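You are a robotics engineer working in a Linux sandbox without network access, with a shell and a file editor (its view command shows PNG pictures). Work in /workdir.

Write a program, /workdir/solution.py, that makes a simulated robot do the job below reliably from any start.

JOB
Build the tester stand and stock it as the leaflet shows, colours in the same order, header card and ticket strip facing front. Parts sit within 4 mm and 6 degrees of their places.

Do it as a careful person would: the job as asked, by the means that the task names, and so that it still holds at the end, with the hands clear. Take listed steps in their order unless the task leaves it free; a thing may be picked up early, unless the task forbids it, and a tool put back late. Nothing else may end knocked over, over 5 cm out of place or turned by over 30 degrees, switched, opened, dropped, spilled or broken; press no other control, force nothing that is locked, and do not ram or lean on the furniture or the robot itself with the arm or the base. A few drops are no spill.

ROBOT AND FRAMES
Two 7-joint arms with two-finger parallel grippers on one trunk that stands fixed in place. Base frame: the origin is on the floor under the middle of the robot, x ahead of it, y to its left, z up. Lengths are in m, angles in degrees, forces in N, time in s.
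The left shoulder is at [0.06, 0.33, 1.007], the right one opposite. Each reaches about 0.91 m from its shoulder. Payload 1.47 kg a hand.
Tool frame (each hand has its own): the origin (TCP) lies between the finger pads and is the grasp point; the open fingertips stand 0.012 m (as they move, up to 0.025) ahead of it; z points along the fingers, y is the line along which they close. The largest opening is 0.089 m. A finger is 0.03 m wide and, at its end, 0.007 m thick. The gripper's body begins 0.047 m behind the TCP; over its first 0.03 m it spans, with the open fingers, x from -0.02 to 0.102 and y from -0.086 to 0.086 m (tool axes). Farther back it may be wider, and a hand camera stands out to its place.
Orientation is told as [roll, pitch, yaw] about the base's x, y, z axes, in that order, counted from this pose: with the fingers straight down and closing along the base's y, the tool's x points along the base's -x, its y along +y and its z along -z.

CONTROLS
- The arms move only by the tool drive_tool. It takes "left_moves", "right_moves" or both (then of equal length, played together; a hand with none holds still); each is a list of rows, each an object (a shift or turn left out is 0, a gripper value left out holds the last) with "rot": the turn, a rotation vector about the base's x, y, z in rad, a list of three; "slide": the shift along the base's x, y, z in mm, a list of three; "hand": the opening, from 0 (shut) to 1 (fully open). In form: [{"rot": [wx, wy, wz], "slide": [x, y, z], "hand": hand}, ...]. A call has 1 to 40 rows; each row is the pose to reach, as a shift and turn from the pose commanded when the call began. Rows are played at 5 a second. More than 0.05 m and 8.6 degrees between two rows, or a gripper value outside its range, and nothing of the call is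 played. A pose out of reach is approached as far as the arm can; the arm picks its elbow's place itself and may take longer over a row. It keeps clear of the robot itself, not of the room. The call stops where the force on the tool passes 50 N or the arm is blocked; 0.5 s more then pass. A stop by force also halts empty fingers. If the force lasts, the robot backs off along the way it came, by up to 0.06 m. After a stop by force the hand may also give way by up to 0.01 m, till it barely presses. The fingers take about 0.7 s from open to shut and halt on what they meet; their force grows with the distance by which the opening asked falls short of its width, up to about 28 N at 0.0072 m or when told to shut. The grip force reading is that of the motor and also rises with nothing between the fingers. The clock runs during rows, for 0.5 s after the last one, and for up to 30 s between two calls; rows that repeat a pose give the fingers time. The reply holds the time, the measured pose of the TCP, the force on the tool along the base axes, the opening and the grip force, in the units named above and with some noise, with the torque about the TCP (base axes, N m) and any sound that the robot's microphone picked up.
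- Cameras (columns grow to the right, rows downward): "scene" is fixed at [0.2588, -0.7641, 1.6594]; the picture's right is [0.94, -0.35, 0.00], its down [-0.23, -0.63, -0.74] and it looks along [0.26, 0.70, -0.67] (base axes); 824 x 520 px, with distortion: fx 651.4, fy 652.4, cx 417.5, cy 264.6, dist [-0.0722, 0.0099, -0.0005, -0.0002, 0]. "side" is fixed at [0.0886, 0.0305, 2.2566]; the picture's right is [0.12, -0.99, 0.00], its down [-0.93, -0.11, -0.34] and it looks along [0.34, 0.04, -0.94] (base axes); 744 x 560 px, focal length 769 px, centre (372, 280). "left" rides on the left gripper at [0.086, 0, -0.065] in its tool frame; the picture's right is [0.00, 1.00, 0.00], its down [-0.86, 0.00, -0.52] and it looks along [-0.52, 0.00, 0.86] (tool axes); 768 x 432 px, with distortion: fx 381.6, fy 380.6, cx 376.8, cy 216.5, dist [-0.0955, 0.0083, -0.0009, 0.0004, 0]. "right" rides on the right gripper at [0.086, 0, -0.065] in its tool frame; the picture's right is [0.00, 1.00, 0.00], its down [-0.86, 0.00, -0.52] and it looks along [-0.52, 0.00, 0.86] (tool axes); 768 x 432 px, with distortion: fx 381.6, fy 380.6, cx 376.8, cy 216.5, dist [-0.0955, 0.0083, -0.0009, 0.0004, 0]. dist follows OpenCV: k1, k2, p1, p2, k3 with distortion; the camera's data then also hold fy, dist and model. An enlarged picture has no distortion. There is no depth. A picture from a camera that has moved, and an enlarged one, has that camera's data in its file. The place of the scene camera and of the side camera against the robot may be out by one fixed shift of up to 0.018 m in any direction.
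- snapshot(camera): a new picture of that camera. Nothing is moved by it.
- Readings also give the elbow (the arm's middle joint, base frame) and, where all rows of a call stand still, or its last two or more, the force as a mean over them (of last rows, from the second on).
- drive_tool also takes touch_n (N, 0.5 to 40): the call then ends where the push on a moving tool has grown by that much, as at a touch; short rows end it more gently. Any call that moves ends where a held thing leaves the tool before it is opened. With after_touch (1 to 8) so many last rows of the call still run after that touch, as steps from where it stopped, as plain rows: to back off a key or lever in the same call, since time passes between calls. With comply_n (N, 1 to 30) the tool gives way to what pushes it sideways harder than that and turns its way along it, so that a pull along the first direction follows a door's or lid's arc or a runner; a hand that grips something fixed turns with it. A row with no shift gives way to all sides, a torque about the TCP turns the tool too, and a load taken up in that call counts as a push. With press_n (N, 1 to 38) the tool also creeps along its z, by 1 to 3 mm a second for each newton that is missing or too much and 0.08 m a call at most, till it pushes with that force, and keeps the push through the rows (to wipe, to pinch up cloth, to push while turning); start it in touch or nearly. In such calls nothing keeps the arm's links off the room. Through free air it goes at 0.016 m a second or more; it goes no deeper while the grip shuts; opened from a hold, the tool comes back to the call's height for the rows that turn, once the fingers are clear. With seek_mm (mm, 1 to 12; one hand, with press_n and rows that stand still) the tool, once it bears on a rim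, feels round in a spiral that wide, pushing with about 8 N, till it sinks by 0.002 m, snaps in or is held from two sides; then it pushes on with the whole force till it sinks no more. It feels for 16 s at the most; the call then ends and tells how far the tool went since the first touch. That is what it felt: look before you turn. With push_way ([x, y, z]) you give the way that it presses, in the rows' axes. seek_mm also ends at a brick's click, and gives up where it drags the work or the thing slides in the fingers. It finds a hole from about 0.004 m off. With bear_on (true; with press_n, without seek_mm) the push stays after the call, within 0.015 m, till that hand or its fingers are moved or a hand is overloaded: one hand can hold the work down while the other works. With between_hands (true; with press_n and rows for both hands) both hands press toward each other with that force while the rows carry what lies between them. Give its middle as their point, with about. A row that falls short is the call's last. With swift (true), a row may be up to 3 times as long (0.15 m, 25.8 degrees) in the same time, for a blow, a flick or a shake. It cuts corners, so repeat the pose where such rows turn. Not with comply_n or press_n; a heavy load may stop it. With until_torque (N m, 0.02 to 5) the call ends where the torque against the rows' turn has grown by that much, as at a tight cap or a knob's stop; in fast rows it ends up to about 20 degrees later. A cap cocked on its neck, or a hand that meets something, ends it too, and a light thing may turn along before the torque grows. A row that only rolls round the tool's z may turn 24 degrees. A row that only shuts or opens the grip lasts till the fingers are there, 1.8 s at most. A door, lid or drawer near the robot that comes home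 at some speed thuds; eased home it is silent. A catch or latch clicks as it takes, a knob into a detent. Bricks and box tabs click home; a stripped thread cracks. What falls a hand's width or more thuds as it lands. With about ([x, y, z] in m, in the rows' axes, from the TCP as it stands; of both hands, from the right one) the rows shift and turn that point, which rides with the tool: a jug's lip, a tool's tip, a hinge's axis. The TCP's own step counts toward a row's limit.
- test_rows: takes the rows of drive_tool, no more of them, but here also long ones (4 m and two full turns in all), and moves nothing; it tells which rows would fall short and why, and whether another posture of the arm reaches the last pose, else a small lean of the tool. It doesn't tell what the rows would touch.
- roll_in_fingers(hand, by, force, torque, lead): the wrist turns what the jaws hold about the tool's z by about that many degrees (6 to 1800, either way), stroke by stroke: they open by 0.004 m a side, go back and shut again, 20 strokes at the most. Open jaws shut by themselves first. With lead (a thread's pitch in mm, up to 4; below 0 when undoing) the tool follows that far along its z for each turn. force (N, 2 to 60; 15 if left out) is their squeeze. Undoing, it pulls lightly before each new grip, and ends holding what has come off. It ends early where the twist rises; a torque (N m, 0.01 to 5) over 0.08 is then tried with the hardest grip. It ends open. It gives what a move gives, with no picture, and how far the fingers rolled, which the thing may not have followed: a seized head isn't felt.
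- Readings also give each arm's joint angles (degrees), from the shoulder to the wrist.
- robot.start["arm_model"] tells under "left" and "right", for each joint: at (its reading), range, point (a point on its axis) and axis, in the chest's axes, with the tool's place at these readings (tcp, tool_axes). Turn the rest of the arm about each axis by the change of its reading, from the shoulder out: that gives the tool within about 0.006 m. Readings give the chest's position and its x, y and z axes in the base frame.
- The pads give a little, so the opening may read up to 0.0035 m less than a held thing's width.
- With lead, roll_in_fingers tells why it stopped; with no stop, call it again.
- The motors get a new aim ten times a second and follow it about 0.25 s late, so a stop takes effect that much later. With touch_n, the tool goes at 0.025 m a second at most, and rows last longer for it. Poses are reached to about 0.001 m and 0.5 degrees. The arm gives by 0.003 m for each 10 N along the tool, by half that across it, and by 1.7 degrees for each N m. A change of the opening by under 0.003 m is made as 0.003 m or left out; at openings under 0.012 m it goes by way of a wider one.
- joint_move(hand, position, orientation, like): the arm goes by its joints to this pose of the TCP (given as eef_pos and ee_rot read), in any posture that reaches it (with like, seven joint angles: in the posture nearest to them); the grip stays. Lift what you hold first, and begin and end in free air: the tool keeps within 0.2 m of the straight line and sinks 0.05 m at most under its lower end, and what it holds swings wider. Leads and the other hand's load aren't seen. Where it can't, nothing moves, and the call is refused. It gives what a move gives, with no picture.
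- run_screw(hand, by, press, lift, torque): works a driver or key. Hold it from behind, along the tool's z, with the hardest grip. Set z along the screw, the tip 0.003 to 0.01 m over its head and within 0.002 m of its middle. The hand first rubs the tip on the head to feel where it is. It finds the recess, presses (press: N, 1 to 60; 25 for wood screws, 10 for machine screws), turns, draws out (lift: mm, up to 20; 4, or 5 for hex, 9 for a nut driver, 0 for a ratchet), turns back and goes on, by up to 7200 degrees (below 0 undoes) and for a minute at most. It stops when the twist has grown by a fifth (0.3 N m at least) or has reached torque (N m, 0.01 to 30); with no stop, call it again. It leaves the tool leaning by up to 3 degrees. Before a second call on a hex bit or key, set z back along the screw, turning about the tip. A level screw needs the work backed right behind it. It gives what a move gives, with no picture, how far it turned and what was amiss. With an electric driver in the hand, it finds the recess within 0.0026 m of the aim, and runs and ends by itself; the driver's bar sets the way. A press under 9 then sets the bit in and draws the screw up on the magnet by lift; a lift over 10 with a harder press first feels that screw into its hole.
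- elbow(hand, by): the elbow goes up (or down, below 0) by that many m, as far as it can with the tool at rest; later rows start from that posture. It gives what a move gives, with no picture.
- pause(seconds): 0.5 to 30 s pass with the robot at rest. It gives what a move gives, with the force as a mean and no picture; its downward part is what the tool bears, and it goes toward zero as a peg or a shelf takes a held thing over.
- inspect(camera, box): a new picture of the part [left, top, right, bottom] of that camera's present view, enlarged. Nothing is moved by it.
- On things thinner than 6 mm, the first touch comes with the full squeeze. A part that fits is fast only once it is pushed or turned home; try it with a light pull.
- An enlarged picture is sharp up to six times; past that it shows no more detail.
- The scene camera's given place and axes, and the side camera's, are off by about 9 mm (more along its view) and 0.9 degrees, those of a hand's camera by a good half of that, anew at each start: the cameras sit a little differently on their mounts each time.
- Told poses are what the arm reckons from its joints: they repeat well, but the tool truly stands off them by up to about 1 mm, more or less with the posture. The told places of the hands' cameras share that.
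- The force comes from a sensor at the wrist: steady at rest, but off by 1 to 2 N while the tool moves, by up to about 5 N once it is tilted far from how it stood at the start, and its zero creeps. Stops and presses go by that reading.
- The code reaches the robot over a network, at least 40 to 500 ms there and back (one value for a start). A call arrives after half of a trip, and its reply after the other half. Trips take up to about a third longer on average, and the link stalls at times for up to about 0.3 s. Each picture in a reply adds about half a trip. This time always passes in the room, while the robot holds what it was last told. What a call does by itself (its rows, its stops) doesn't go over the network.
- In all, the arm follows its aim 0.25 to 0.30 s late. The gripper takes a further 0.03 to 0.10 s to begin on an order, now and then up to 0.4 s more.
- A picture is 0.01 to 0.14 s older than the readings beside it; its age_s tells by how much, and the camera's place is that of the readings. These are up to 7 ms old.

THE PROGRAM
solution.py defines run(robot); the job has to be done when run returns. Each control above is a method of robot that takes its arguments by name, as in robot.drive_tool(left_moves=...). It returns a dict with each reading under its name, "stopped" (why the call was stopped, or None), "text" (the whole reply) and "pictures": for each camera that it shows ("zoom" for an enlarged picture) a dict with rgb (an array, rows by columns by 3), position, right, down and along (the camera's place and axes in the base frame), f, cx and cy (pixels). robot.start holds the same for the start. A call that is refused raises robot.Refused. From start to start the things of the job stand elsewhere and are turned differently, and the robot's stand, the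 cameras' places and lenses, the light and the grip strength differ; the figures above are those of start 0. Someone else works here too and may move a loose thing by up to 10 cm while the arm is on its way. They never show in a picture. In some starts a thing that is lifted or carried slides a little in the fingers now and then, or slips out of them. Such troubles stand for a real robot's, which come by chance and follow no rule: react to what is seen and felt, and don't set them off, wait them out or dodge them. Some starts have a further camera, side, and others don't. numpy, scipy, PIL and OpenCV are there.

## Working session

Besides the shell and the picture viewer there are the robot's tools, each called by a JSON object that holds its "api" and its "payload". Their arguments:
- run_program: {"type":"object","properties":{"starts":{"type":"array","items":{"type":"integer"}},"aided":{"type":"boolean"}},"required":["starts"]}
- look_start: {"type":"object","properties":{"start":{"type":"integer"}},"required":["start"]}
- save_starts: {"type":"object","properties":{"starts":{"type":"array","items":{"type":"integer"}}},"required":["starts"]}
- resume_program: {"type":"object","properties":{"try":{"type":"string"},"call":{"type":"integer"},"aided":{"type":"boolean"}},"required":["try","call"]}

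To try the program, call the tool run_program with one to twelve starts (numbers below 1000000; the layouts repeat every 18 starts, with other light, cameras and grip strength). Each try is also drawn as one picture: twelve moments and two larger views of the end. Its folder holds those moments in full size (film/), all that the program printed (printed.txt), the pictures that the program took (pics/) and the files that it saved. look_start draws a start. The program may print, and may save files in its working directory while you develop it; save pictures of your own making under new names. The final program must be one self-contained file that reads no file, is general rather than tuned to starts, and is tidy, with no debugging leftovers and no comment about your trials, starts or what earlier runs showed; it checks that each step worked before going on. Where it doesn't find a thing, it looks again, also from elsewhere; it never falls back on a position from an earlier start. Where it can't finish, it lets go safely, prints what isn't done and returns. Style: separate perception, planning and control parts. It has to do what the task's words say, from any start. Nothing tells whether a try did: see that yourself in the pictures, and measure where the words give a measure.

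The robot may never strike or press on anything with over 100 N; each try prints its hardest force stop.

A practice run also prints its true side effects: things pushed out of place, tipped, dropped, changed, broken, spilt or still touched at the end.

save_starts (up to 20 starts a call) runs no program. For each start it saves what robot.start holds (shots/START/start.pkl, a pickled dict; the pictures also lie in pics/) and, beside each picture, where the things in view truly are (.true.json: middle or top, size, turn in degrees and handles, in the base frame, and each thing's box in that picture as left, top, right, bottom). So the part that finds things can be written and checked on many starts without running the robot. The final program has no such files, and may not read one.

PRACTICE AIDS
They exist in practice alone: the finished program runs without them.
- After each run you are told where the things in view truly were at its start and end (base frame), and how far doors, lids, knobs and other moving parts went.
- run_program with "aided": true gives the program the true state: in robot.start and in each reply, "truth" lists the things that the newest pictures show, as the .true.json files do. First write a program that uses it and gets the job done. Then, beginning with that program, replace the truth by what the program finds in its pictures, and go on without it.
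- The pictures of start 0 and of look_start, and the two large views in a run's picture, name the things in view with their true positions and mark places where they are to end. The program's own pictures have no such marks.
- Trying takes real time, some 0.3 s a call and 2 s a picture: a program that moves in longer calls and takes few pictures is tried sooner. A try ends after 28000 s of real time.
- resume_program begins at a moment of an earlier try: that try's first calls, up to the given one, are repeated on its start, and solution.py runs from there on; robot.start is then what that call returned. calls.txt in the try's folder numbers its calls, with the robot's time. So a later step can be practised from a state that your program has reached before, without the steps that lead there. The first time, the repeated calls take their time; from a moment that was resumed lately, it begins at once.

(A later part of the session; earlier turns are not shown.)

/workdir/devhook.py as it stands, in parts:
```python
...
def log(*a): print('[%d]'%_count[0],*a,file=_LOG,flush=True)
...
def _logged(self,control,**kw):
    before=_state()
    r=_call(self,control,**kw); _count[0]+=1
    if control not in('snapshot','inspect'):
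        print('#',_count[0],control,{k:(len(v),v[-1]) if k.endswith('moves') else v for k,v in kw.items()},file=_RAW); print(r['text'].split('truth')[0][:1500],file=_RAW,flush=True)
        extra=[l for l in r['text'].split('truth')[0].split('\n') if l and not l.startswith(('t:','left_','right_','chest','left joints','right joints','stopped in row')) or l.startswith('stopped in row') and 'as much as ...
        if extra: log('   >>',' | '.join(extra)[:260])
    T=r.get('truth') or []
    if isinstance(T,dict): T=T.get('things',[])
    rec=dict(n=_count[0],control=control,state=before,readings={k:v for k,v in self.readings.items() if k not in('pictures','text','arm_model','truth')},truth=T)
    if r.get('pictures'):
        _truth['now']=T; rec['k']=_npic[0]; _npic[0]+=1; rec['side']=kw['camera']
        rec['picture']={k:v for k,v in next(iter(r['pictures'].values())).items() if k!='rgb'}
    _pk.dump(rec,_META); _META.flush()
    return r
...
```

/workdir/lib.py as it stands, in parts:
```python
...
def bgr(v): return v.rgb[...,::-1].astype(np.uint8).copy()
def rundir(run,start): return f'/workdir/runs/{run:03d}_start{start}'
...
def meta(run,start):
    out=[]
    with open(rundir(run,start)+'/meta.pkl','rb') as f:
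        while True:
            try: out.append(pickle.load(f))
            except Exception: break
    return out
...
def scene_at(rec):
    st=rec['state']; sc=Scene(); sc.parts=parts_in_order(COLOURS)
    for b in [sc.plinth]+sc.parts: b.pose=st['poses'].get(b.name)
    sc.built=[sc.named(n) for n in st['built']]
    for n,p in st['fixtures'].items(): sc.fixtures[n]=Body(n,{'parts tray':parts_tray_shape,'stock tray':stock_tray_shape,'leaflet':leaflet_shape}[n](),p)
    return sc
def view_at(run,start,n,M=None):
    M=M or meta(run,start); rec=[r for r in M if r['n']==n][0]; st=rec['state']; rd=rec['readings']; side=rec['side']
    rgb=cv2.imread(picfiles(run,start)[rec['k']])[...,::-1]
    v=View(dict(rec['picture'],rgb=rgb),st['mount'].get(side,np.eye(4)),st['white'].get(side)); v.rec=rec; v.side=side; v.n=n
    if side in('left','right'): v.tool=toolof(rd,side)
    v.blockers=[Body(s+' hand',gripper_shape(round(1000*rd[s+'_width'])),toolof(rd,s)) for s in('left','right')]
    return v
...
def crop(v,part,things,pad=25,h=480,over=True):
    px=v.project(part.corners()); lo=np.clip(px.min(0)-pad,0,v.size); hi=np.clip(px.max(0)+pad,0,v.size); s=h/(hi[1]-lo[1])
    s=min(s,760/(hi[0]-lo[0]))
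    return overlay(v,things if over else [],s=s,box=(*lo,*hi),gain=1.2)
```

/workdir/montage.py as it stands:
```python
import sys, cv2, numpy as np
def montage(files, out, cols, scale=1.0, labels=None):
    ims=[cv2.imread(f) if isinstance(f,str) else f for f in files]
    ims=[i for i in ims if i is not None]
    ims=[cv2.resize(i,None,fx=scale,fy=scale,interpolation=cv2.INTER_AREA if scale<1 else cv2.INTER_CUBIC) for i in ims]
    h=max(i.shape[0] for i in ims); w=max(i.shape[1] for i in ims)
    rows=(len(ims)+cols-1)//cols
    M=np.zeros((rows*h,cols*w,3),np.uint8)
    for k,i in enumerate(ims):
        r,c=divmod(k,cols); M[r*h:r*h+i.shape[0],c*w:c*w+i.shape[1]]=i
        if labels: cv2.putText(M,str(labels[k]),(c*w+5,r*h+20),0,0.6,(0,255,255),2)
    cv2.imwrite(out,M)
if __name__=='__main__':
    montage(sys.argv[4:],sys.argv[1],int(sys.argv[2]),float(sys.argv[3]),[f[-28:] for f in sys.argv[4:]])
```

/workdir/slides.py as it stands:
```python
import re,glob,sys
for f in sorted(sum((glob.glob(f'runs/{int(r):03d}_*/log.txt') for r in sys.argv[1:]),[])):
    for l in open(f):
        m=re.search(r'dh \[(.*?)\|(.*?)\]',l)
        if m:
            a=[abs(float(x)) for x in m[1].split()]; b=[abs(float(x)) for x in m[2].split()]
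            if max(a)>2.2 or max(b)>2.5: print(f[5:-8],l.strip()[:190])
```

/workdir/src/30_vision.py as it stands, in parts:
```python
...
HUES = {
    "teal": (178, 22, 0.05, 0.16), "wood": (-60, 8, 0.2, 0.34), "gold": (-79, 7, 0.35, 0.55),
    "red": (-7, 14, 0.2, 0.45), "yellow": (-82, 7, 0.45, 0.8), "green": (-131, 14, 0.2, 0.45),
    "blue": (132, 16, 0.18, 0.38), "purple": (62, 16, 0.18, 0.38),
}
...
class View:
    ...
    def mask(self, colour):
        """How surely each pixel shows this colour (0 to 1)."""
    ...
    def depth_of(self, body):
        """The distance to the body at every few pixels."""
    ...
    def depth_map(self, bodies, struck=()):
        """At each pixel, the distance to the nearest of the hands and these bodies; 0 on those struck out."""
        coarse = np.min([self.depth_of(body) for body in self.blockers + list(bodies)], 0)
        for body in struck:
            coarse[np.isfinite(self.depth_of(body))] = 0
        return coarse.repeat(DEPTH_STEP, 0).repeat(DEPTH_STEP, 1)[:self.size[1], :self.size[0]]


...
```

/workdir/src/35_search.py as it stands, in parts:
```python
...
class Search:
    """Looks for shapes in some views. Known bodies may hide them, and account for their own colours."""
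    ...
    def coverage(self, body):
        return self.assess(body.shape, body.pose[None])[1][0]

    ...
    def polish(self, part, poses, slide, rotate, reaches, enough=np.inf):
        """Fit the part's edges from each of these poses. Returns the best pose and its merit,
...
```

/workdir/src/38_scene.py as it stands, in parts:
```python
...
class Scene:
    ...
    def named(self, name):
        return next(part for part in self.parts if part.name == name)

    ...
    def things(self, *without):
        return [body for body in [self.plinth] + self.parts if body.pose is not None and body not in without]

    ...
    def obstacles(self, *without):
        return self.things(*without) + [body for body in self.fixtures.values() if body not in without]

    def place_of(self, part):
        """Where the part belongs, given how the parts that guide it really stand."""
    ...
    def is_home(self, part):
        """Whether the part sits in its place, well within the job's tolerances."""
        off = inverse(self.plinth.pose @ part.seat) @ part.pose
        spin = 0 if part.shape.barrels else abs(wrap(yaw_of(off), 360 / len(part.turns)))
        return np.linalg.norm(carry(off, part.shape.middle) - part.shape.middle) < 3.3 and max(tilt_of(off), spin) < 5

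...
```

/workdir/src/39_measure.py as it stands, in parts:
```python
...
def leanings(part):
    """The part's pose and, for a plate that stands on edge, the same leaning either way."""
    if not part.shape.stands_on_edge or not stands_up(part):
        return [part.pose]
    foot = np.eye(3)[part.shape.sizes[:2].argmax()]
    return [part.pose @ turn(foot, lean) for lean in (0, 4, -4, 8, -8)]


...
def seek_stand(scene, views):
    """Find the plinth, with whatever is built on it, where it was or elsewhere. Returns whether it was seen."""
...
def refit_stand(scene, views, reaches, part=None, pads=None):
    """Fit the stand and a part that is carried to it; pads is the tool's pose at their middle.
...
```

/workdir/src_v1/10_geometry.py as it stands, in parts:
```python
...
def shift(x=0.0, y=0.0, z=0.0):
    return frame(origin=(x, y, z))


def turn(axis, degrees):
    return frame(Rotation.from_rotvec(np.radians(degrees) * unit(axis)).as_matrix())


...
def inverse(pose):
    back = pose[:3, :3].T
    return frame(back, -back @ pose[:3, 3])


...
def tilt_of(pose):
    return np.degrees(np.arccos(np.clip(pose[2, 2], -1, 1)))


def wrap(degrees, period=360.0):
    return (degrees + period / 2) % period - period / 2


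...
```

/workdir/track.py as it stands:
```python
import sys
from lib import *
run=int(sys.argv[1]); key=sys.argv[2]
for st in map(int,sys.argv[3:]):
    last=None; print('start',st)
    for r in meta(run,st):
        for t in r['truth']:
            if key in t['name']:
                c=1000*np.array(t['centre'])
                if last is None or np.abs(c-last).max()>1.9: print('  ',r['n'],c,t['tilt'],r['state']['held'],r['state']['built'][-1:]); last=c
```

View /workdir/runs/021_start7/film.png

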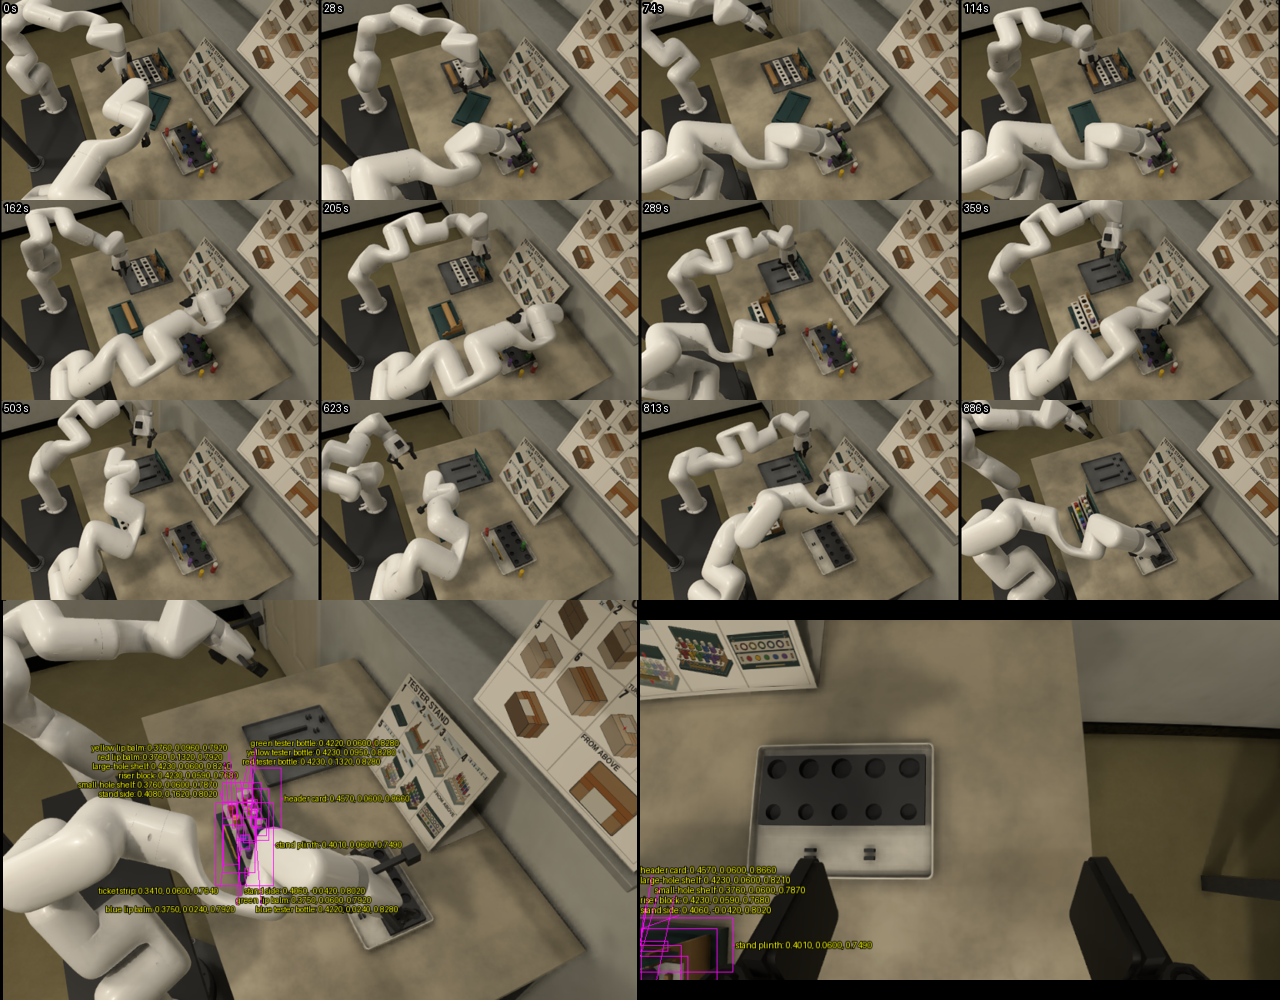

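```bash
cd /workdir && grep -n -A14 'PICK yellow bottle' runs/021_start7/log.txt | cut -c1-220 | head -40; python3 track.py 21 'yellow tester' 7; python3 slides.py 21 | cut -c1-200
cat > t20.py <<'E'
from lib import *
ims=[]
for st,ns in ((5,(425,426)),(12,(439,440))):
    M=meta(21,st)
    for n in ns:
        v=view_at(21,st,n,M); sc=scene_at(v.rec); p=sc.named('ticket strip'); p.pose=sc.place_of(p)@shift(0,0.4,0)@turn(X,8)
        ims.append(crop(v,p,sc.things(),pad=15,h=400))
montage(ims,'view/a.png',2,1.0)
E
python3 t20.py
```

```text
71:[241] PICK yellow bottle [ 695.9 -128.4  748.6] t 421.1
72-[244]   confirm yellow bottle True m0.88 [-1.2 -0.4 -0.0|0.0 0.1 -0.0] T[0.1 1.5 2.6] t0
73-[248]   confirm yellow bottle True m0.86 [-0.1 0.2 -0.1|0.2 0.1 -0.0] T[0.1 1.4 2.5] t0
74-[250] SEAT yellow bottle right w19.6 hand [0.3 0.0 94.2|-0.0 -179.7 0.0]
75-[251]    >> stopped in row 4 (right hand): the held thing left the tool; the commanded pose is now the measured one
76-[251] !! TROUBLE the yellow bottle slipped out of the fingers
77-[251] RECOVER yellow bottle 1
78-[254]   revise [641. -83. 771.]
79-[260]   seek yellow bottle ['1.10', '1.11'] [ 709. -124.  803.] tilt 0 yaw -69 T[-0.0 0.5 2.2] t0
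80-[260]   revise [ 709. -124.  803.]
81:[267] PICK yellow bottle [ 709.3 -124.2  760.1] t 477.8
82-[270]   confirm yellow bottle True m1.00 [-0.4 -0.5 0.0|-0.2 0.2 0.0] T[0.1 0.5 2.1] t0
83-[274]   confirm yellow bottle True m0.97 [0.0 -0.7 -0.1|-0.2 0.0 0.0] T[-0.3 0.9 2.1] t0
84-[276] SEAT yellow bottle right w19.6 hand [-0.6 0.0 94.2|0.0 180.0 -0.0]
85-[279]   gauge* yellow bottle off [1.4 -0.6 110.4|-0.3 0.1 0.0] share 0.69/0.96 dh [2.0 -0.2 -0.9|-0.1 -0.1 -0.0] ds 0.2 T[-0.8 -1.6 1.1] t1 w19.6
86-[283]   gauge yellow bottle off [-2.8 0.1 41.4|-0.2 1.6 0.0] share 0.72/0.89 dh [-2.2 0.2 -0.4|0.1 1.6 0.0] ds 0.2 T[-0.3 -0.6 1.1] t1 w19.6
87-[288]   lined [-0.7 -0.6 40.6|-0.2 0.1 0.0]
88-[293]   settled yellow bottle True m0.74 off [1.3 -0.4 0.2|-0.4 -0.2 -0.0] home True T[-1.4 -1.1 1.0] t0
89-[293] PICK red bottle [ 687.9 -391.1  739.5] t 519.8
90-[296]   confirm red bottle True m0.78 [0.2 -0.5 0.0|-0.5 0.3 0.1] T[-0.9 0.3 -0.5] t0
91-[300]   confirm red bottle True m0.84 [0.6 -0.2 0.1|-0.1 0.3 0.0] T[-1.6 -0.1 -0.4] t0
92-[302] SEAT red bottle right w19.6 hand [-0.4 0.0 94.2|-0.0 -179.6 0.0]
93-[305]   gauge* red bottle off [-0.2 -0.8 113.2|-0.1 -0.6 -0.1] share 0.65/0.83 dh [0.1 -0.1 1.9|-0.2 -0.9 -0.0] ds 1.5 T[-0.1 -0.5 2.0] t1 w19.6
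94-[309]   gauge red bottle off [-0.5 0.4 41.7|0.2 0.1 -0.0] share 0.57/0.73 dh [-0.1 0.0 -0.2|0.1 0.2 0.0] ds 0.7 T[-0.6 -1.4 0.4] t1 w19.6
95-[310]   lined [0.1 0.1 39.9|0.2 0.2 -0.0]
start 7
   1 [ 696. -129.  789.] 0 {'left': None, 'right': None} []
   250 [ 696. -129.  815.] 1 {'left': None, 'right': 'yellow bottle'} ['green bottle']
   251 [ 709. -124.  801.] 0 {'left': None, 'right': 'yellow bottle'} ['green bottle']
   276 [ 709. -124.  827.] 0 {'left': None, 'right': 'yellow bottle'} ['green bottle']
   277 [423.  95. 938.] 1 {'left': None, 'right': 'yellow bottle'} ['green bottle']
   280 [423.  97. 923.] 1 {'left': None, 'right': 'yellow bottle'} ['green bottle']
   281 [423.  97. 869.] 1 {'left': None, 'right': 'yellow bottle'} ['green bottle']
   289 [423.  95. 828.] 2 {'left': None, 'right': 'yellow bottle'} ['green bottle']
021_start11 [55]   gauge* riser off [-2.4 -0.4 19.6|0.1 -0.4 0.1] share 0.82/0.96 dh [-1.9 0.0 -11.3|0.2 -0.3 0.1] ds 0.5 T[-1.2 0.7 0.1] t1 w34.0
021_start11 [116]   gauge* left side off [-0.9 -4.3 136.5|0.4 0.1 -0.0] share 0.94/0.82 dh [0.0 -4.3 -0.2|0.5 0.0 -0.1] ds 1.0 T[-0.5 0.2 0.5] t0 w5.9
021_start11 [346]   gauge* green balm off [0.3 1.7 138.2|0.8 -0.1 0.0] share 0.65/0.59 dh [0.1 2.4 -0.0|1.1 -0.1 0.0] ds 0.2 T[-1.1 0.4 1.1] t0 w19.7
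021_start11 [391]   gauge* red balm off [0.6 10.4 130.9|0.7 0.0 0.0] share 0.80/0.74 dh [0.0 9.8 -7.1|0.7 0.0 0.0] ds 0.2 T[-0.1 0.1 0.9] t0 w19.7
021_start11 [417]   gauge* ticket strip off [8.5 2.6 141.7|9.0 -3.3 -0.5] share 0.47/0.92 dh [8.7 -0.1 -8.6|0.1 -3.3 0.0] ds 1.3 T[-1.2 -10.7 2.4] t12 w4.1
021_start11 [421]   gauge ticket strip off [-7.1 -0.3 14.0|9.0 0.8 -0.0] share 0.57/0.47 dh [-6.5 -0.2 -1.4|-0.1 0.6 0.0] ds 1.1 T[-1.2 -4.2 -0.2] t12 w4.1
021_start11 [428]   gauge ticket strip off [-4.8 1.5 15.4|9.4 3.0 0.2] share 0.82/0.51 dh [-4.4 0.3 -1.3|0.3 3.0 -0.0] ds 0.2 T[-0.5 -1.1 -0.9] t11 w4.1
021_start12 [71]   gauge* riser off [-3.8 -1.3 31.6|0.3 -0.8 0.1] share 0.84/0.95 dh [-2.8 -0.0 0.8|0.1 -0.5 0.1] ds 1.4 T[-0.4 0.7 0.4] t1 w33.8
021_start12 [402]   gauge* red balm off [-0.6 3.2 138.0|0.9 0.1 -0.1] share 0.75/0.74 dh [-0.0 3.0 -0.1|0.7 -0.1 -0.0] ds 0.6 T[-0.1 1.1 1.3] t1 w19.8
021_start14 [55]   gauge* riser off [-3.9 0.8 30.8|0.1 -1.0 -0.2] share 0.78/0.93 dh [-2.7 0.8 -0.0|0.1 -0.8 -0.1] ds 1.1 T[-0.3 0.5 -0.7] t1 w33.9
021_start14 [89]   gauge* right side off [-0.4 -4.0 67.0|-0.4 -0.1 0.1] share 0.86/0.93 dh [-0.2 -3.0 3.3|-0.1 -0.2 -0.1] ds 0.8 T[0.1 0.6 -1.1] t0 w6.0
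021_start14 [417]   gauge* ticket strip off [3.9 2.2 151.4|8.7 0.1 -0.1] share 0.83/0.64 dh [4.3 1.0 -0.1|-0.1 0.0 -0.1] ds 1.1 T[0.8 -0.7 -0.9] t9 w3.9
021_start14 [452]   gauge* header card off [1.2 3.3 74.1|0.4 1.5 -0.4] share 0.66/0.93 dh [-0.8 1.1 3.2|0.5 1.6 0.1] ds 2.9 T[0.6 -1.2 -1.0] t1 w3.9
021_start2 [206]   gauge* purple bottle off [0.4 0.6 95.8|0.1 0.5 -0.1] share 0.83/0.94 dh [0.5 0.2 -2.3|0.2 0.6 -0.0] ds 0.7  w19.8
021_start2 [296]   gauge* red bottle off [2.0 0.2 101.8|0.3 0.1 -0.1] share 0.76/0.82 dh [3.0 0.7 -10.4|0.4 -0.2 -0.0] ds 0.5 T[-0.1 0.1 0.4] t1 w19.8
021_start2 [387]   gauge* yellow balm off [-1.3 1.3 136.2|-0.3 0.3 -0.1] share 0.70/0.68 dh [-0.9 0.9 -2.5|-0.3 0.2 0.0] ds 0.4 T[-0.4 0.3 1.8] t1 w19.4
021_start2 [475]   gauge* header card off [-0.3 0.7 28.4|0.2 0.4 -0.1] share 0.80/0.83 dh [0.0 -0.3 -2.7|-0.2 -0.3 0.0] ds 0.1 T[0.4 0.2 2.0] t1 w4.2
021_start2 [475]   gauge header card off [-0.3 0.7 28.4|0.2 0.4 -0.1] share 0.80/0.83 dh [0.0 -0.3 -2.7|-0.2 -0.3 0.0] ds 0.1 T[0.4 0.2 2.0] t1 w4.2
021_start3 [200]   gauge* purple bottle off [3.1 -0.4 96.2|-0.2 -1.1 0.2] share 0.77/0.85 dh [2.2 0.4 -2.5|-0.0 -1.0 -0.0] ds 0.6  w19.6
021_start3 [363]   gauge* green balm off [-0.6 -0.1 141.3|2.5 -0.1 -0.1] share 0.78/0.58 dh [0.3 -0.5 2.5|2.4 -0.1 0.0] ds 0.7 T[0.2 0.3 2.5] t1 w19.2
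021_start3 [473]   gauge* header card off [5.3 1.4 70.6|-0.2 0.2 -0.0] share 0.71/0.80 dh [3.8 0.3 -0.1|0.0 0.3 0.0] ds 1.5 T[0.4 -0.2 1.8] t0 w4.0
021_start7 [54]   gauge* riser off [-1.7 0.4 32.3|-0.1 -0.1 -0.1] share 0.75/0.93 dh [-2.8 0.7 1.3|0.0 -0.1 0.0] ds 0.7 T[0.9 0.6 0.6] t0 w34.0
021_start7 [183]   gauge* purple bottle off [2.0 0.3 96.7|-0.7 -0.2 -0.0] share 0.78/0.84 dh [2.4 -1.1 -1.8|-0.6 -0.4 -0.0] ds 1.5  w19.6
021_start7 [206]   gauge* blue bottle off [2.2 -0.8 110.1|-0.5 -0.2 -0.3] share 0.72/0.83 dh [2.5 -0.9 -0.9|-0.5 -0.4 -0.0] ds 0.1 T[-0.5 -0.9 1.9] t1 w19.6
021_start7 [373]   gauge* green balm off [0.8 0.6 135.6|1.2 -0.0 -0.1] share 0.68/0.65 dh [0.8 0.8 -2.6|1.1 -0.2 0.0] ds 0.3 T[1.2 -0.0 1.3] t0 w19.2
021_start9 [56]   gauge* riser off [-3.5 -0.7 31.8|-0.1 -0.6 -0.1] share 0.80/0.97 dh [-5.0 0.1 0.8|0.0 -0.5 0.0] ds 1.2 T[-0.3 2.0 0.5] t1 w33.9
021_start9 [196]   gauge* purple bottle off [2.8 0.6 98.7|0.1 -1.0 0.1] share 0.76/0.84 dh [3.3 -0.1 -0.3|0.0 -1.0 -0.0] ds 0.9  w19.9
021_start9 [217]   gauge* blue bottle off [2.6 -0.7 111.0|0.0 -1.0 0.1] share 0.74/0.87 dh [3.1 0.2 -0.4|0.1 -1.0 0.0] ds 0.4 T[-0.4 -0.5 0.2] t1 w19.9
021_start9 [283]   gauge* red bottle off [2.3 -1.1 112.7|-0.1 -1.1 -0.3] share 0.73/0.71 dh [2.6 -0.0 0.9|0.1 -1.1 0.0] ds 0.2 T[-0.1 -0.0 0.9] t1 w19.9
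021_start9 [404]   gauge* red balm off [2.1 10.2 132.8|0.9 -0.7 -0.3] share 0.80/0.51 dh [2.4 10.3 -5.0|0.8 -0.8 -0.0] ds 0.2 T[0.8 -0.6 1.0] t1 w19.5
021_start9 [429]   gauge* ticket strip off [1.1 1.4 153.6|8.5 0.8 0.3] share 0.85/0.71 dh [1.0 -0.1 2.9|-0.2 0.6 0.1] ds 2.0 T[-0.7 -0.5 1.6] t9 w3.9
```

View /workdir/view/a.png

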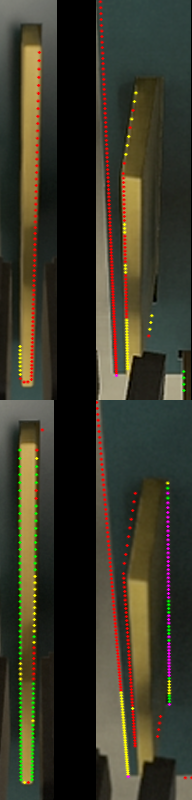

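```bash
cd /workdir && cat > t21.py <<'E'
from lib import *
import re,sys
def truth_of(M,n,b):
    return None
for st in map(int,sys.argv[1:]):
    M=meta(21,st); L=open(rundir(21,st)+'/log.txt').read()
    fin=int(re.search(r'\[(\d+)\] FAULTS',L)[1])
    ev=[(int(m[1]),m[2],m[3]) for m in re.finditer(r'\[(\d+)\]   settled (.*?) (?:True|False).*?( t\d+|\n)',L)]
    pics=[r['n'] for r in M if 'k' in r and r['n']>fin]
    FV=[view_at(21,st,k,M) for k in pics]; fsc=scene_at(FV[0].rec); seek_stand(fsc,FV)
    out={}
    for n,name,tt in ev:
        if n<fin:
            V=[view_at(21,st,k,M) for k in (n-1,n)]; sc=scene_at(V[0].rec); refit_stand(sc,V,(4,2,1))
        else: V,sc=FV,fsc
        p=sc.named(name); old=p.pose; p.pose=sc.place_of(p); S=Search(V,sc.obstacles(p))
        pose,m=S.polish(p,leanings(p),(1,1,0),1.5,(3,1.5,1))
        ms=[S.polish(p,[shift(z=z)@p.pose],(1,1,0),1.5,(3,1.5,1))[1] for z in (6,12)]
        off=inverse(sc.plinth.pose@p.seat)@pose
        key=name.split()[-1] if name.split()[-1] in('bottle','balm') else name
        out.setdefault((n>fin,key),[]).append('%.2f/%+.2f t%.1f%s'%(m,m-max(ms),tilt_of(off),tt.strip() if 'strip' in name else ''))
        p.pose=old
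    for k in (False,True):
        print(st,'FINAL' if k else 'seat',' | '.join('%s %s'%(key[1],', '.join(v)) for key,v in out.items() if key[0]==k))
E
(python3 t21.py 2 5 9 12 > o1.txt & python3 t21.py 3 7 11 14 > o2.txt; wait); cat o1.txt o2.txt | sed 's/ | /\n      /g' | grep -v '^      \(riser\)' | awk '{ if ($0 ~ /^[0-9]/) printf "\n%s", $0; else {sub(/^ +/,""); printf " | %s", $0} }' | cut -c1-640
```

```text
2 seat riser 1.29/+0.51 t0.8 | right side 1.13/+0.08 t0.1 | left side 1.20/+0.10 t0.1 | low shelf 1.18/+0.57 t0.2 | high shelf 1.11/+0.53 t0.1 | bottle 0.93/+0.19 t0.5, 0.77/+0.12 t0.4, 0.75/+0.18 t0.8, 0.78/+0.10 t0.1, 0.75/+0.10 t0.3 | balm 0.97/-0.02 t0.4, 1.00/+0.18 t0.3, 0.73/+0.07 t0.6, 0.85/+0.01 t0.3, 0.95/+0.06 t0.3 | ticket strip 1.19/+0.50 t8.3t8, 1.17/+0.07 t3.1t0 | header card 1.05/+0.15 t0.2
2 FINAL right side 0.91/+0.21 t0.4 | left side 0.96/+0.25 t0.6 | low shelf 0.99/+0.28 t1.2 | high shelf 0.95/+0.32 t1.1 | bottle 0.83/+0.13 t0.9 | balm 1.20/+0.27 t0.7, 0.92/+0.04 t0.4, 1.06/+0.09 t0.3 | ticket strip 0.97/+0.06 t3.6t0 | header card 1.16/+0.29 t0.0
5 seat riser 1.29/+0.51 t0.4 | right side 1.16/+0.05 t0.1 | left side 1.17/+0.09 t0.3 | low shelf 0.95/+0.45 t0.7 | high shelf 1.00/+0.62 t0.1 | bottle 0.94/+0.22 t0.1, 0.79/+0.15 t0.1, 0.79/+0.28 t0.3, 0.66/+0.14 t0.7, 0.76/+0.10 t0.5 | balm 1.16/+0.14 t0.3, 0.98/+0.17 t0.3, 0.87/+0.26 t1.4, 0.77/-0.03 t0.3, 0.95/+0.08 t0.4 | ticket strip 1.09/+0.60 t8.5t8, 1.27/+0.14 t1.6t0 | header card 1.10/+0.12 t0.3
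5 FINAL right side 0.91/+0.20 t0.3 | left side 0.89/+0.22 t0.3 | low shelf 1.04/+0.28 t0.5 | high shelf 1.05/+0.23 t0.1 | bottle 0.97/+0.24 t0.5 | balm 1.15/+0.17 t0.5, 0.99/+0.20 t0.7, 1.16/+0.16 t0.4 | ticket strip 0.97/+0.24 t0.8t0 | header card 1.19/+0.21 t0.1
9 seat riser 1.35/+0.37 t0.6 | right side 1.08/+0.04 t0.2 | left side 1.07/+0.10 t0.5 | low shelf 1.12/+0.48 t0.2 | high shelf 0.92/+0.51 t0.4 | bottle 0.99/+0.24 t0.2, 0.76/+0.16 t0.4, 0.66/+0.10 t0.5, 0.62/+0.11 t0.4, 0.72/-0.02 t0.8 | balm 1.19/+0.19 t0.3, 0.95/+0.15 t0.2, 0.73/+0.05 t0.6, 0.55/-0.17 t0.2, 0.97/+0.09 t0.3 | ticket strip 1.15/+0.38 t7.8t8, 1.10/+0.06 t3.6t0 | header card 1.12/+0.21 t0.2
9 FINAL right side 0.93/+0.25 t0.5 | left side 0.86/+0.18 t0.4 | low shelf 1.06/+0.34 t0.5 | high shelf 0.99/+0.24 t0.2 | bottle 0.92/+0.19 t0.5 | balm 1.18/+0.14 t0.2, 0.94/+0.13 t0.5, 1.15/+0.12 t1.0 | ticket strip 1.00/+0.12 t0.1t0 | header card 1.11/+0.22 t0.5
12 seat riser 1.31/+0.49 t0.5 | right side 1.11/+0.05 t0.1 | left side 1.20/+0.10 t0.1 | low shelf 1.17/+0.57 t0.3 | high shelf 0.96/+0.54 t0.8 | bottle 0.92/+0.15 t0.3, 0.75/+0.10 t0.3, 0.71/+0.13 t0.8, 0.66/+0.14 t0.4, 0.72/+0.08 t0.2 | balm 1.16/+0.12 t0.3, 0.89/+0.10 t0.3, 0.86/+0.19 t0.6, 0.85/+0.04 t0.2, 0.99/+0.02 t0.3 | ticket strip 1.07/+0.76 t8.5t8, 1.25/+0.06 t1.8t0 | header card 1.07/+0.18 t0.4
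12 FINAL right side 0.92/+0.22 t0.3 | left side 0.82/+0.15 t0.5 | low shelf 0.91/+0.27 t0.8 | high shelf 0.87/+0.20 t1.0 | bottle 0.89/+0.20 t0.9 | balm 1.12/+0.14 t0.3, 1.01/+0.20 t0.8, 1.16/+0.18 t0.9 | ticket strip 0.93/+0.08 t2.1t0 | header card 1.03/+0.11 t0.5
3 seat riser 1.23/+0.45 t0.8 | right side 1.09/+0.03 t0.0 | left side 1.15/+0.06 t0.2 | low shelf 1.12/+0.64 t0.4 | high shelf 1.05/+0.67 t0.1 | bottle 0.92/+0.21 t0.4, 0.79/+0.22 t0.2, 0.77/+0.20 t0.2, 0.74/+0.10 t0.4, 0.73/+0.08 t0.4 | balm 1.09/+0.08 t0.5, 0.95/+0.15 t0.5, 0.84/+0.23 t0.8, 0.80/-0.07 t0.3, 0.96/+0.02 t0.2 | ticket strip 1.12/+0.46 t8.0t8, 1.22/+0.15 t1.5t0 | header card 1.11/+0.17 t0.3
3 FINAL right side 0.91/+0.23 t0.9 | left side 0.89/+0.24 t0.2 | low shelf 0.78/+0.32 t0.5 | high shelf 0.76/+0.25 t2.0 | bottle 0.89/+0.17 t0.4 | balm 1.12/+0.18 t0.2, 1.05/+0.19 t0.6, 1.16/+0.17 t0.6 | ticket strip 1.03/+0.13 t0.4t0 | header card 1.15/+0.24 t0.3
7 seat riser 1.27/+0.45 t0.6 | right side 1.12/+0.07 t0.0 | left side 1.15/+0.08 t0.0 | low shelf 1.05/+0.52 t0.2 | high shelf 1.03/+0.58 t0.0 | bottle 1.02/+0.27 t0.2, 0.81/+0.11 t0.1, 0.79/+0.17 t0.3, 0.74/+0.13 t0.6, 0.79/+0.10 t0.9 | balm 1.21/+0.13 t0.3, 0.91/+0.11 t0.5, 0.83/+0.20 t0.1, 0.77/-0.00 t0.3, 1.03/+0.12 t0.4 | ticket strip 1.11/+0.51 t5.8t8, 1.23/+0.18 t3.1t0 | header card 1.05/+0.13 t0.4
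7 FINAL right side 0.92/+0.22 t0.3 | left side 0.86/+0.22 t0.7 | low shelf 0.91/+0.34 t0.3 | high shelf 0.80/+0.19 t0.5 | bottle 0.98/+0.21 t0.4 | balm 1.18/+0.19 t0.3, 0.95/+0.21 t0.4, 1.13/+0.15 t0.2 | ticket strip 0.84/+0.02 t1.2t0 | header card 1.22/+0.20 t0.1
11 seat riser 1.33/+0.51 t0.6 | right side 1.13/+0.05 t0.1 | left side 1.18/+0.08 t0.2 | low shelf 1.07/+0.42 t0.4 | high shelf 1.02/+0.66 t0.4 | bottle 0.91/+0.17 t0.3, 0.74/+0.14 t0.2, 0.75/+0.21 t0.4, 0.63/+0.11 t0.3, 0.77/+0.04 t0.7 | balm 1.09/+0.07 t0.3, 0.93/+0.15 t0.2, 0.65/+0.02 t0.4, 0.64/-0.18 t0.2, 0.97/+0.01 t0.3 | ticket strip 1.10/+0.29 t8.1t8, 1.07/+0.02 t1.5t0 | header card 1.08/+0.16 t0.2
11 FINAL right side 0.94/+0.32 t0.4 | left side 0.84/+0.18 t0.2 | low shelf 1.03/+0.33 t0.9 | high shelf 0.90/+0.20 t0.4 | bottle 0.93/+0.27 t0.3 | balm 1.07/+0.16 t0.1, 0.97/+0.19 t0.1, 1.17/+0.17 t0.7 | ticket strip 0.94/+0.12 t3.1t0 | header card 1.09/+0.18 t0.1
14 seat riser 1.23/+0.41 t0.1 | right side 1.12/+0.04 t0.1 | left side 1.18/+0.11 t0.3 | low shelf 0.96/+0.40 t0.6 | high shelf 0.96/+0.68 t0.1 | bottle 0.91/+0.19 t0.3, 0.72/+0.19 t0.8, 0.70/+0.12 t0.7, 0.63/+0.03 t1.0, 0.64/+0.04 t1.3 | balm 1.00/-0.05 t0.6, 0.84/+0.03 t0.4, 0.59/-0.07 t0.4, 0.60/-0.23 t0.3, 0.90/+0.06 t0.3 | ticket strip 1.14/+0.49 t5.4t7, 1.16/+0.07 t1.6t0 | header card 1.12/+0.18 t0.7
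14 FINAL right side 0.89/+0.18 t0.4 | left side 0.82/+0.14 t0.3 | low shelf 0.81/+0.07 t1.1 | high shelf 0.77/+0.07 t1.8 | bottle 0.80/+0.15 t0.8 | balm 1.07/+0.10 t0.8, 1.00/+0.07 t0.6, 1.05/+0.08 t0.8 | ticket strip 0.93/+0.02 t3.0t0 | header card 1.02/+0.04 t0.7
```

```bash
cd /workdir && cat > t22.py <<'E'
from lib import *
import re,sys
for st in map(int,sys.argv[1:]):
    M=meta(21,st); L=open(rundir(21,st)+'/log.txt').read()
    fin=int(re.search(r'\[(\d+)\] FAULTS',L)[1])
    pics=[r['n'] for r in M if 'k' in r and r['n']>fin]
    V=[view_at(21,st,k,M) for k in pics]; sc=scene_at(V[0].rec); seek_stand(sc,V); o=[]
    for p in sc.built:
        S=Search(V,sc.obstacles(p)); c=S.coverage(p); old=p.pose; p.pose=sc.place_of(p)
        pose,m=S.polish(p,[p.pose],(1,1,0),1.5,(3,1.5,1)); p.pose=pose
        o.append('%s c%.2f m%.2f%s'%(p.name[:3]+p.name.split()[-1][:3],c,m,'' if sc.is_home(p) else ' OFF')); p.pose=old
    print(st,' | '.join(o))
    if st==2: montage([bgr(v) for v in V],'view/a.png',2,1.0)
E
(python3 t22.py 2 5 > o1.txt & python3 t22.py 3 14 > o2.txt; wait); cat o1.txt o2.txt
```

```text
2 risris c0.26 m0.61 | rigsid c0.68 m0.91 | lefsid c0.92 m0.96 | lowshe c1.47 m0.99 | higshe c1.28 m0.95 | purbot c0.92 m0.83 | blubot c0.22 m0.85 | grebot c0.24 m0.87 | yelbot c0.35 m0.99 | redbot c0.47 m1.02 | purbal c2.14 m1.20 | blubal c0.00 m0.41 | grebal c0.00 m0.39 | yelbal c1.78 m0.92 | redbal c1.44 m1.06 | ticstr c2.52 m0.91 | heacar c1.63 m1.16
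5 risris c0.25 m0.47 | rigsid c1.03 m0.91 | lefsid c0.75 m0.89 | lowshe c1.41 m1.04 | higshe c1.31 m1.05 | purbot c0.96 m0.97 | blubot c0.21 m0.88 | grebot c0.22 m0.84 | yelbot c0.43 m0.90 | redbot c0.34 m0.94 | purbal c2.02 m1.15 | blubal c0.00 m0.39 | grebal c0.00 m0.40 | yelbal c1.89 m0.99 | redbal c1.51 m1.16 | ticstr c1.87 m0.97 | heacar c1.73 m1.19
3 risris c0.29 m0.37 | rigsid c1.00 m0.91 | lefsid c0.76 m0.89 | lowshe c1.41 m0.78 | higshe c1.31 m0.76 | purbot c0.94 m0.89 | blubot c0.21 m0.82 | grebot c0.23 m0.79 | yelbot c0.46 m0.91 | redbot c0.34 m0.86 | purbal c1.91 m1.12 | blubal c0.00 m0.39 | grebal c0.00 m0.38 | yelbal c1.86 m1.05 | redbal c1.48 m1.16 | ticstr c2.43 m1.03 | heacar c1.74 m1.12
14 risris c0.25 m0.42 | rigsid c0.98 m0.89 | lefsid c0.67 m0.82 | lowshe c1.34 m0.81 | higshe c1.44 m0.77 | purbot c0.91 m0.80 | blubot c0.21 m0.71 | grebot c0.23 m0.67 | yelbot c0.35 m0.77 | redbot c0.41 m0.78 | purbal c1.99 m1.07 | blubal c0.00 m0.34 | grebal c0.00 m0.33 | yelbal c1.99 m1.00 | redbal c1.63 m1.05 | ticstr c2.38 m0.93 | heacar c1.76 m1.02
```

View /workdir/view/a.png

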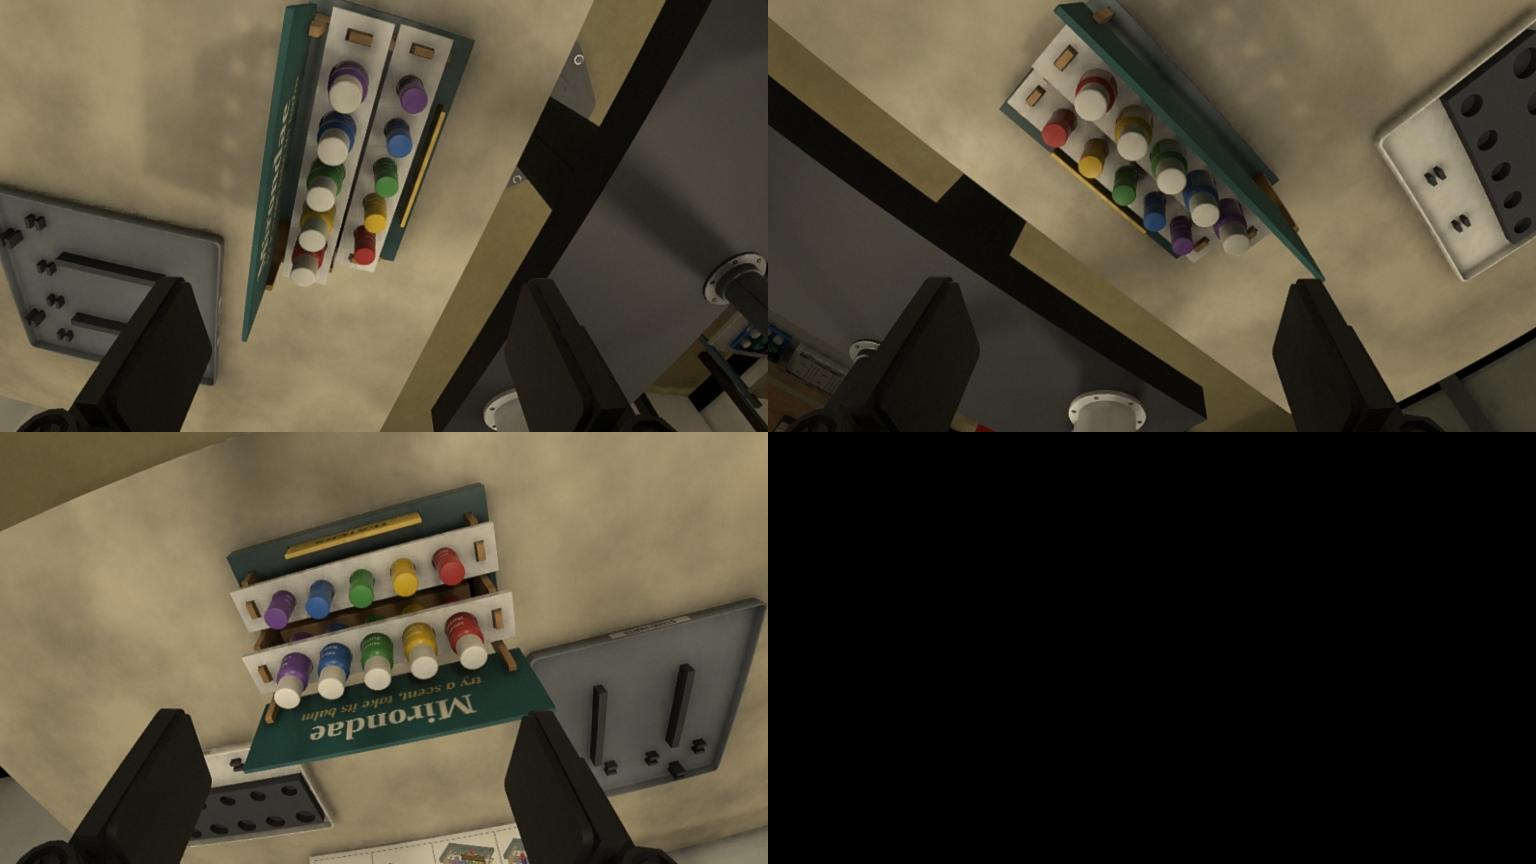

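```bash
cd /workdir && cat t16.py | head -40; cat > t23.py <<'E'
from lib import *
import re,sys,collections
# share of pixels of each kind of body that falls in each colour mask
acc=collections.defaultdict(list)
for run,st in [(21,s) for s in (2,3,5,7,9,11,12,14)]:
    M=meta(run,st); pics=[r for r in M if 'k' in r and r['n']>45 and r['control']=='snapshot'][::14]
    for r in pics:
        v=view_at(run,st,r['n'],M); sc=scene_at(r); th=sc.things()
        near=v.depth_map(sc.obstacles())
        for b in th:
            d=v.depth_of(b).repeat(3,0).repeat(3,1)[:v.size[1],:v.size[0]]
            m=cv2.erode(np.uint8(np.isfinite(d)&(d<=near)),np.ones((7,7)))>0
            if m.sum()>150:
                for c in HUES:
                    if c!=b.shape.colour: acc[b.shape.colour,c].append((v.mask(c)[m]>0.6).mean())
for k,a in sorted(acc.items()):
    if np.percentile(a,97)>0.01: print(k,'d%.0f'%(abs(wrap(HUES[k[0]][0]-HUES[k[1]][0])) if k[0] in HUES else -1),len(a),'mean %.3f p90 %.3f p97 %.3f max %.3f'%(np.mean(a),np.percentile(a,90),np.percentile(a,97),max(a)))
E
python3 t23.py
```

```text
from lib import *
import time
for st in (3,5):
    M=meta(18,st); pics=[r['n'] for r in M if 'k' in r and r['n']<29]
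    V=[view_at(18,st,n,M) for n in pics]
    rec=[r for r in M if r['n']==40][0]; sc=scene_at(rec)
    for v in V: v.pose=v.told@rec['state']['mount'][v.side]; v.white=rec['state']['white'][v.side]
    V=V[:10]
    sc.plinth.pose=[r for r in M if r['n']==30][0]['state']['poses']['plinth']
    old={p.name:p.pose for p in sc.parts}
    for p in sc.parts: p.pose=None
    sc.fixtures={'leaflet':sc.fixtures['leaflet']}
    f=Search.find; ms=[]
    def g(self,*a,**k):
        r=f(self,*a,**k); ms.append(round(r[1],2)); return r
    Search.find=g
    t=time.time(); seek_lost(sc,V); print('time',time.time()-t,ms); Search.find=f
    print([None if p.pose is None else round(float(np.linalg.norm(p.middle()-carry(old[p.name],p.shape.middle))),1) for p in sc.parts])
for st,n,name in((3,214,'green bottle'),(8,220,'green bottle'),(5,73,'right side'),(7,31,'plinth')):
    v=view_at(18,st,n); sc=scene_at(v.rec); part=sc.plinth if name=='plinth' else sc.named(name)
    t=time.time(); p,m=Search([v],sc.obstacles(part)).polish(part,leanings(part),(4,4,.3),(.7,.7,3),(6,3,1.5),1.1); print(name,m,tilt_of(p),time.time()-t)
for n,name in((393,'ticket strip'),(403,'ticket strip'),(415,'header card'),(426,'header card')):
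    v=view_at(18,6,n); sc=scene_at([r for r in meta(18,6) if r['n']==n+1][0]); print(name,ink_on(sc.named(name),v,sc.obstacles(sc.named(name))))
('gold', 'wood') d19 29 mean 0.003 p90 0.005 p97 0.021 max 0.056
('gold', 'yellow') d3 29 mean 0.483 p90 0.728 p97 0.780 max 0.784
('green', 'gold') d52 46 mean 0.002 p90 0.006 p97 0.016 max 0.024
('teal', 'green') d51 58 mean 0.002 p90 0.001 p97 0.017 max 0.059
('white', 'teal') d-1 73 mean 0.015 p90 0.074 p97 0.111 max 0.174
('white', 'wood') d-1 73 mean 0.036 p90 0.196 p97 0.349 max 0.376
('wood', 'gold') d19 80 mean 0.010 p90 0.031 p97 0.069 max 0.118
('yellow', 'gold') d3 42 mean 0.725 p90 0.967 p97 0.988 max 0.997
('yellow', 'wood') d22 42 mean 0.011 p90 0.043 p97 0.076 max 0.110
```

```bash
cd /workdir && grep -h ' ink ' runs/021_*/log.txt | cut -c1-120; cat > t24.py <<'E'
from lib import *
import re
ims=[]
for st in (2,3,5,7,9,11,12,14):
    L=open(rundir(21,st)+'/log.txt').read(); M=meta(21,st)
    for m in re.finditer(r'\[(\d+)\]   ink ticket',L):
        n=int(m[1]); v=view_at(21,st,n,M); im=bgr(v); ims.append(cv2.resize(im,None,fx=380/im.shape[1],fy=380/im.shape[1],interpolation=cv2.INTER_AREA))
montage(ims,'view/a.png',4,1.0)
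E
python3 t24.py
```

```text
[405]   ink ticket strip (np.True_, np.float64(0.17266003570517724), np.float64(0.6748753692762186))
[448]   ink header card (np.True_, np.float64(0.24060552855276962), np.float64(0.5721200053395035))
[415]   ink ticket strip (np.False_, np.float64(0.18174431202600216), np.float64(0.672957805514158))
[449]   ink header card (np.True_, np.float64(0.22136807817589577), np.float64(0.5761275014714539))
[405]   ink ticket strip (np.False_, np.float64(0.1912981455064194), np.float64(0.6744849925428784))
[439]   ink header card (np.True_, np.float64(0.21385374126888487), np.float64(0.5728477512261296))
[423]   ink ticket strip (np.False_, np.float64(0.21753707285622179), np.float64(0.6152193242442205))
[455]   ink header card (np.True_, np.float64(0.21405281682537627), np.float64(0.5780673106022395))
[423]   ink ticket strip (np.False_, np.float64(0.16857035270490775), np.float64(0.6666860573343262))
[459]   ink header card (np.True_, np.float64(0.22366008612970623), np.float64(0.5795008817081307))
[404]   ink ticket strip (np.False_, np.float64(0.20981971614883008), np.float64(0.6354833180987203))
[436]   ink header card (np.True_, np.float64(0.1987050728663618), np.float64(0.5776743467039467))
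[431]   ink ticket strip (np.False_, np.float64(0.16322580645161291), np.float64(0.6691946640316205))
[465]   ink header card (np.True_, np.float64(0.2164015004527228), np.float64(0.5766873381151624))
[417]   ink ticket strip (np.True_, np.float64(0.20161732456140352), np.float64(0.659298521414004))
[448]   ink header card (np.True_, np.float64(0.21010536194173102), np.float64(0.5713163638209319))
```

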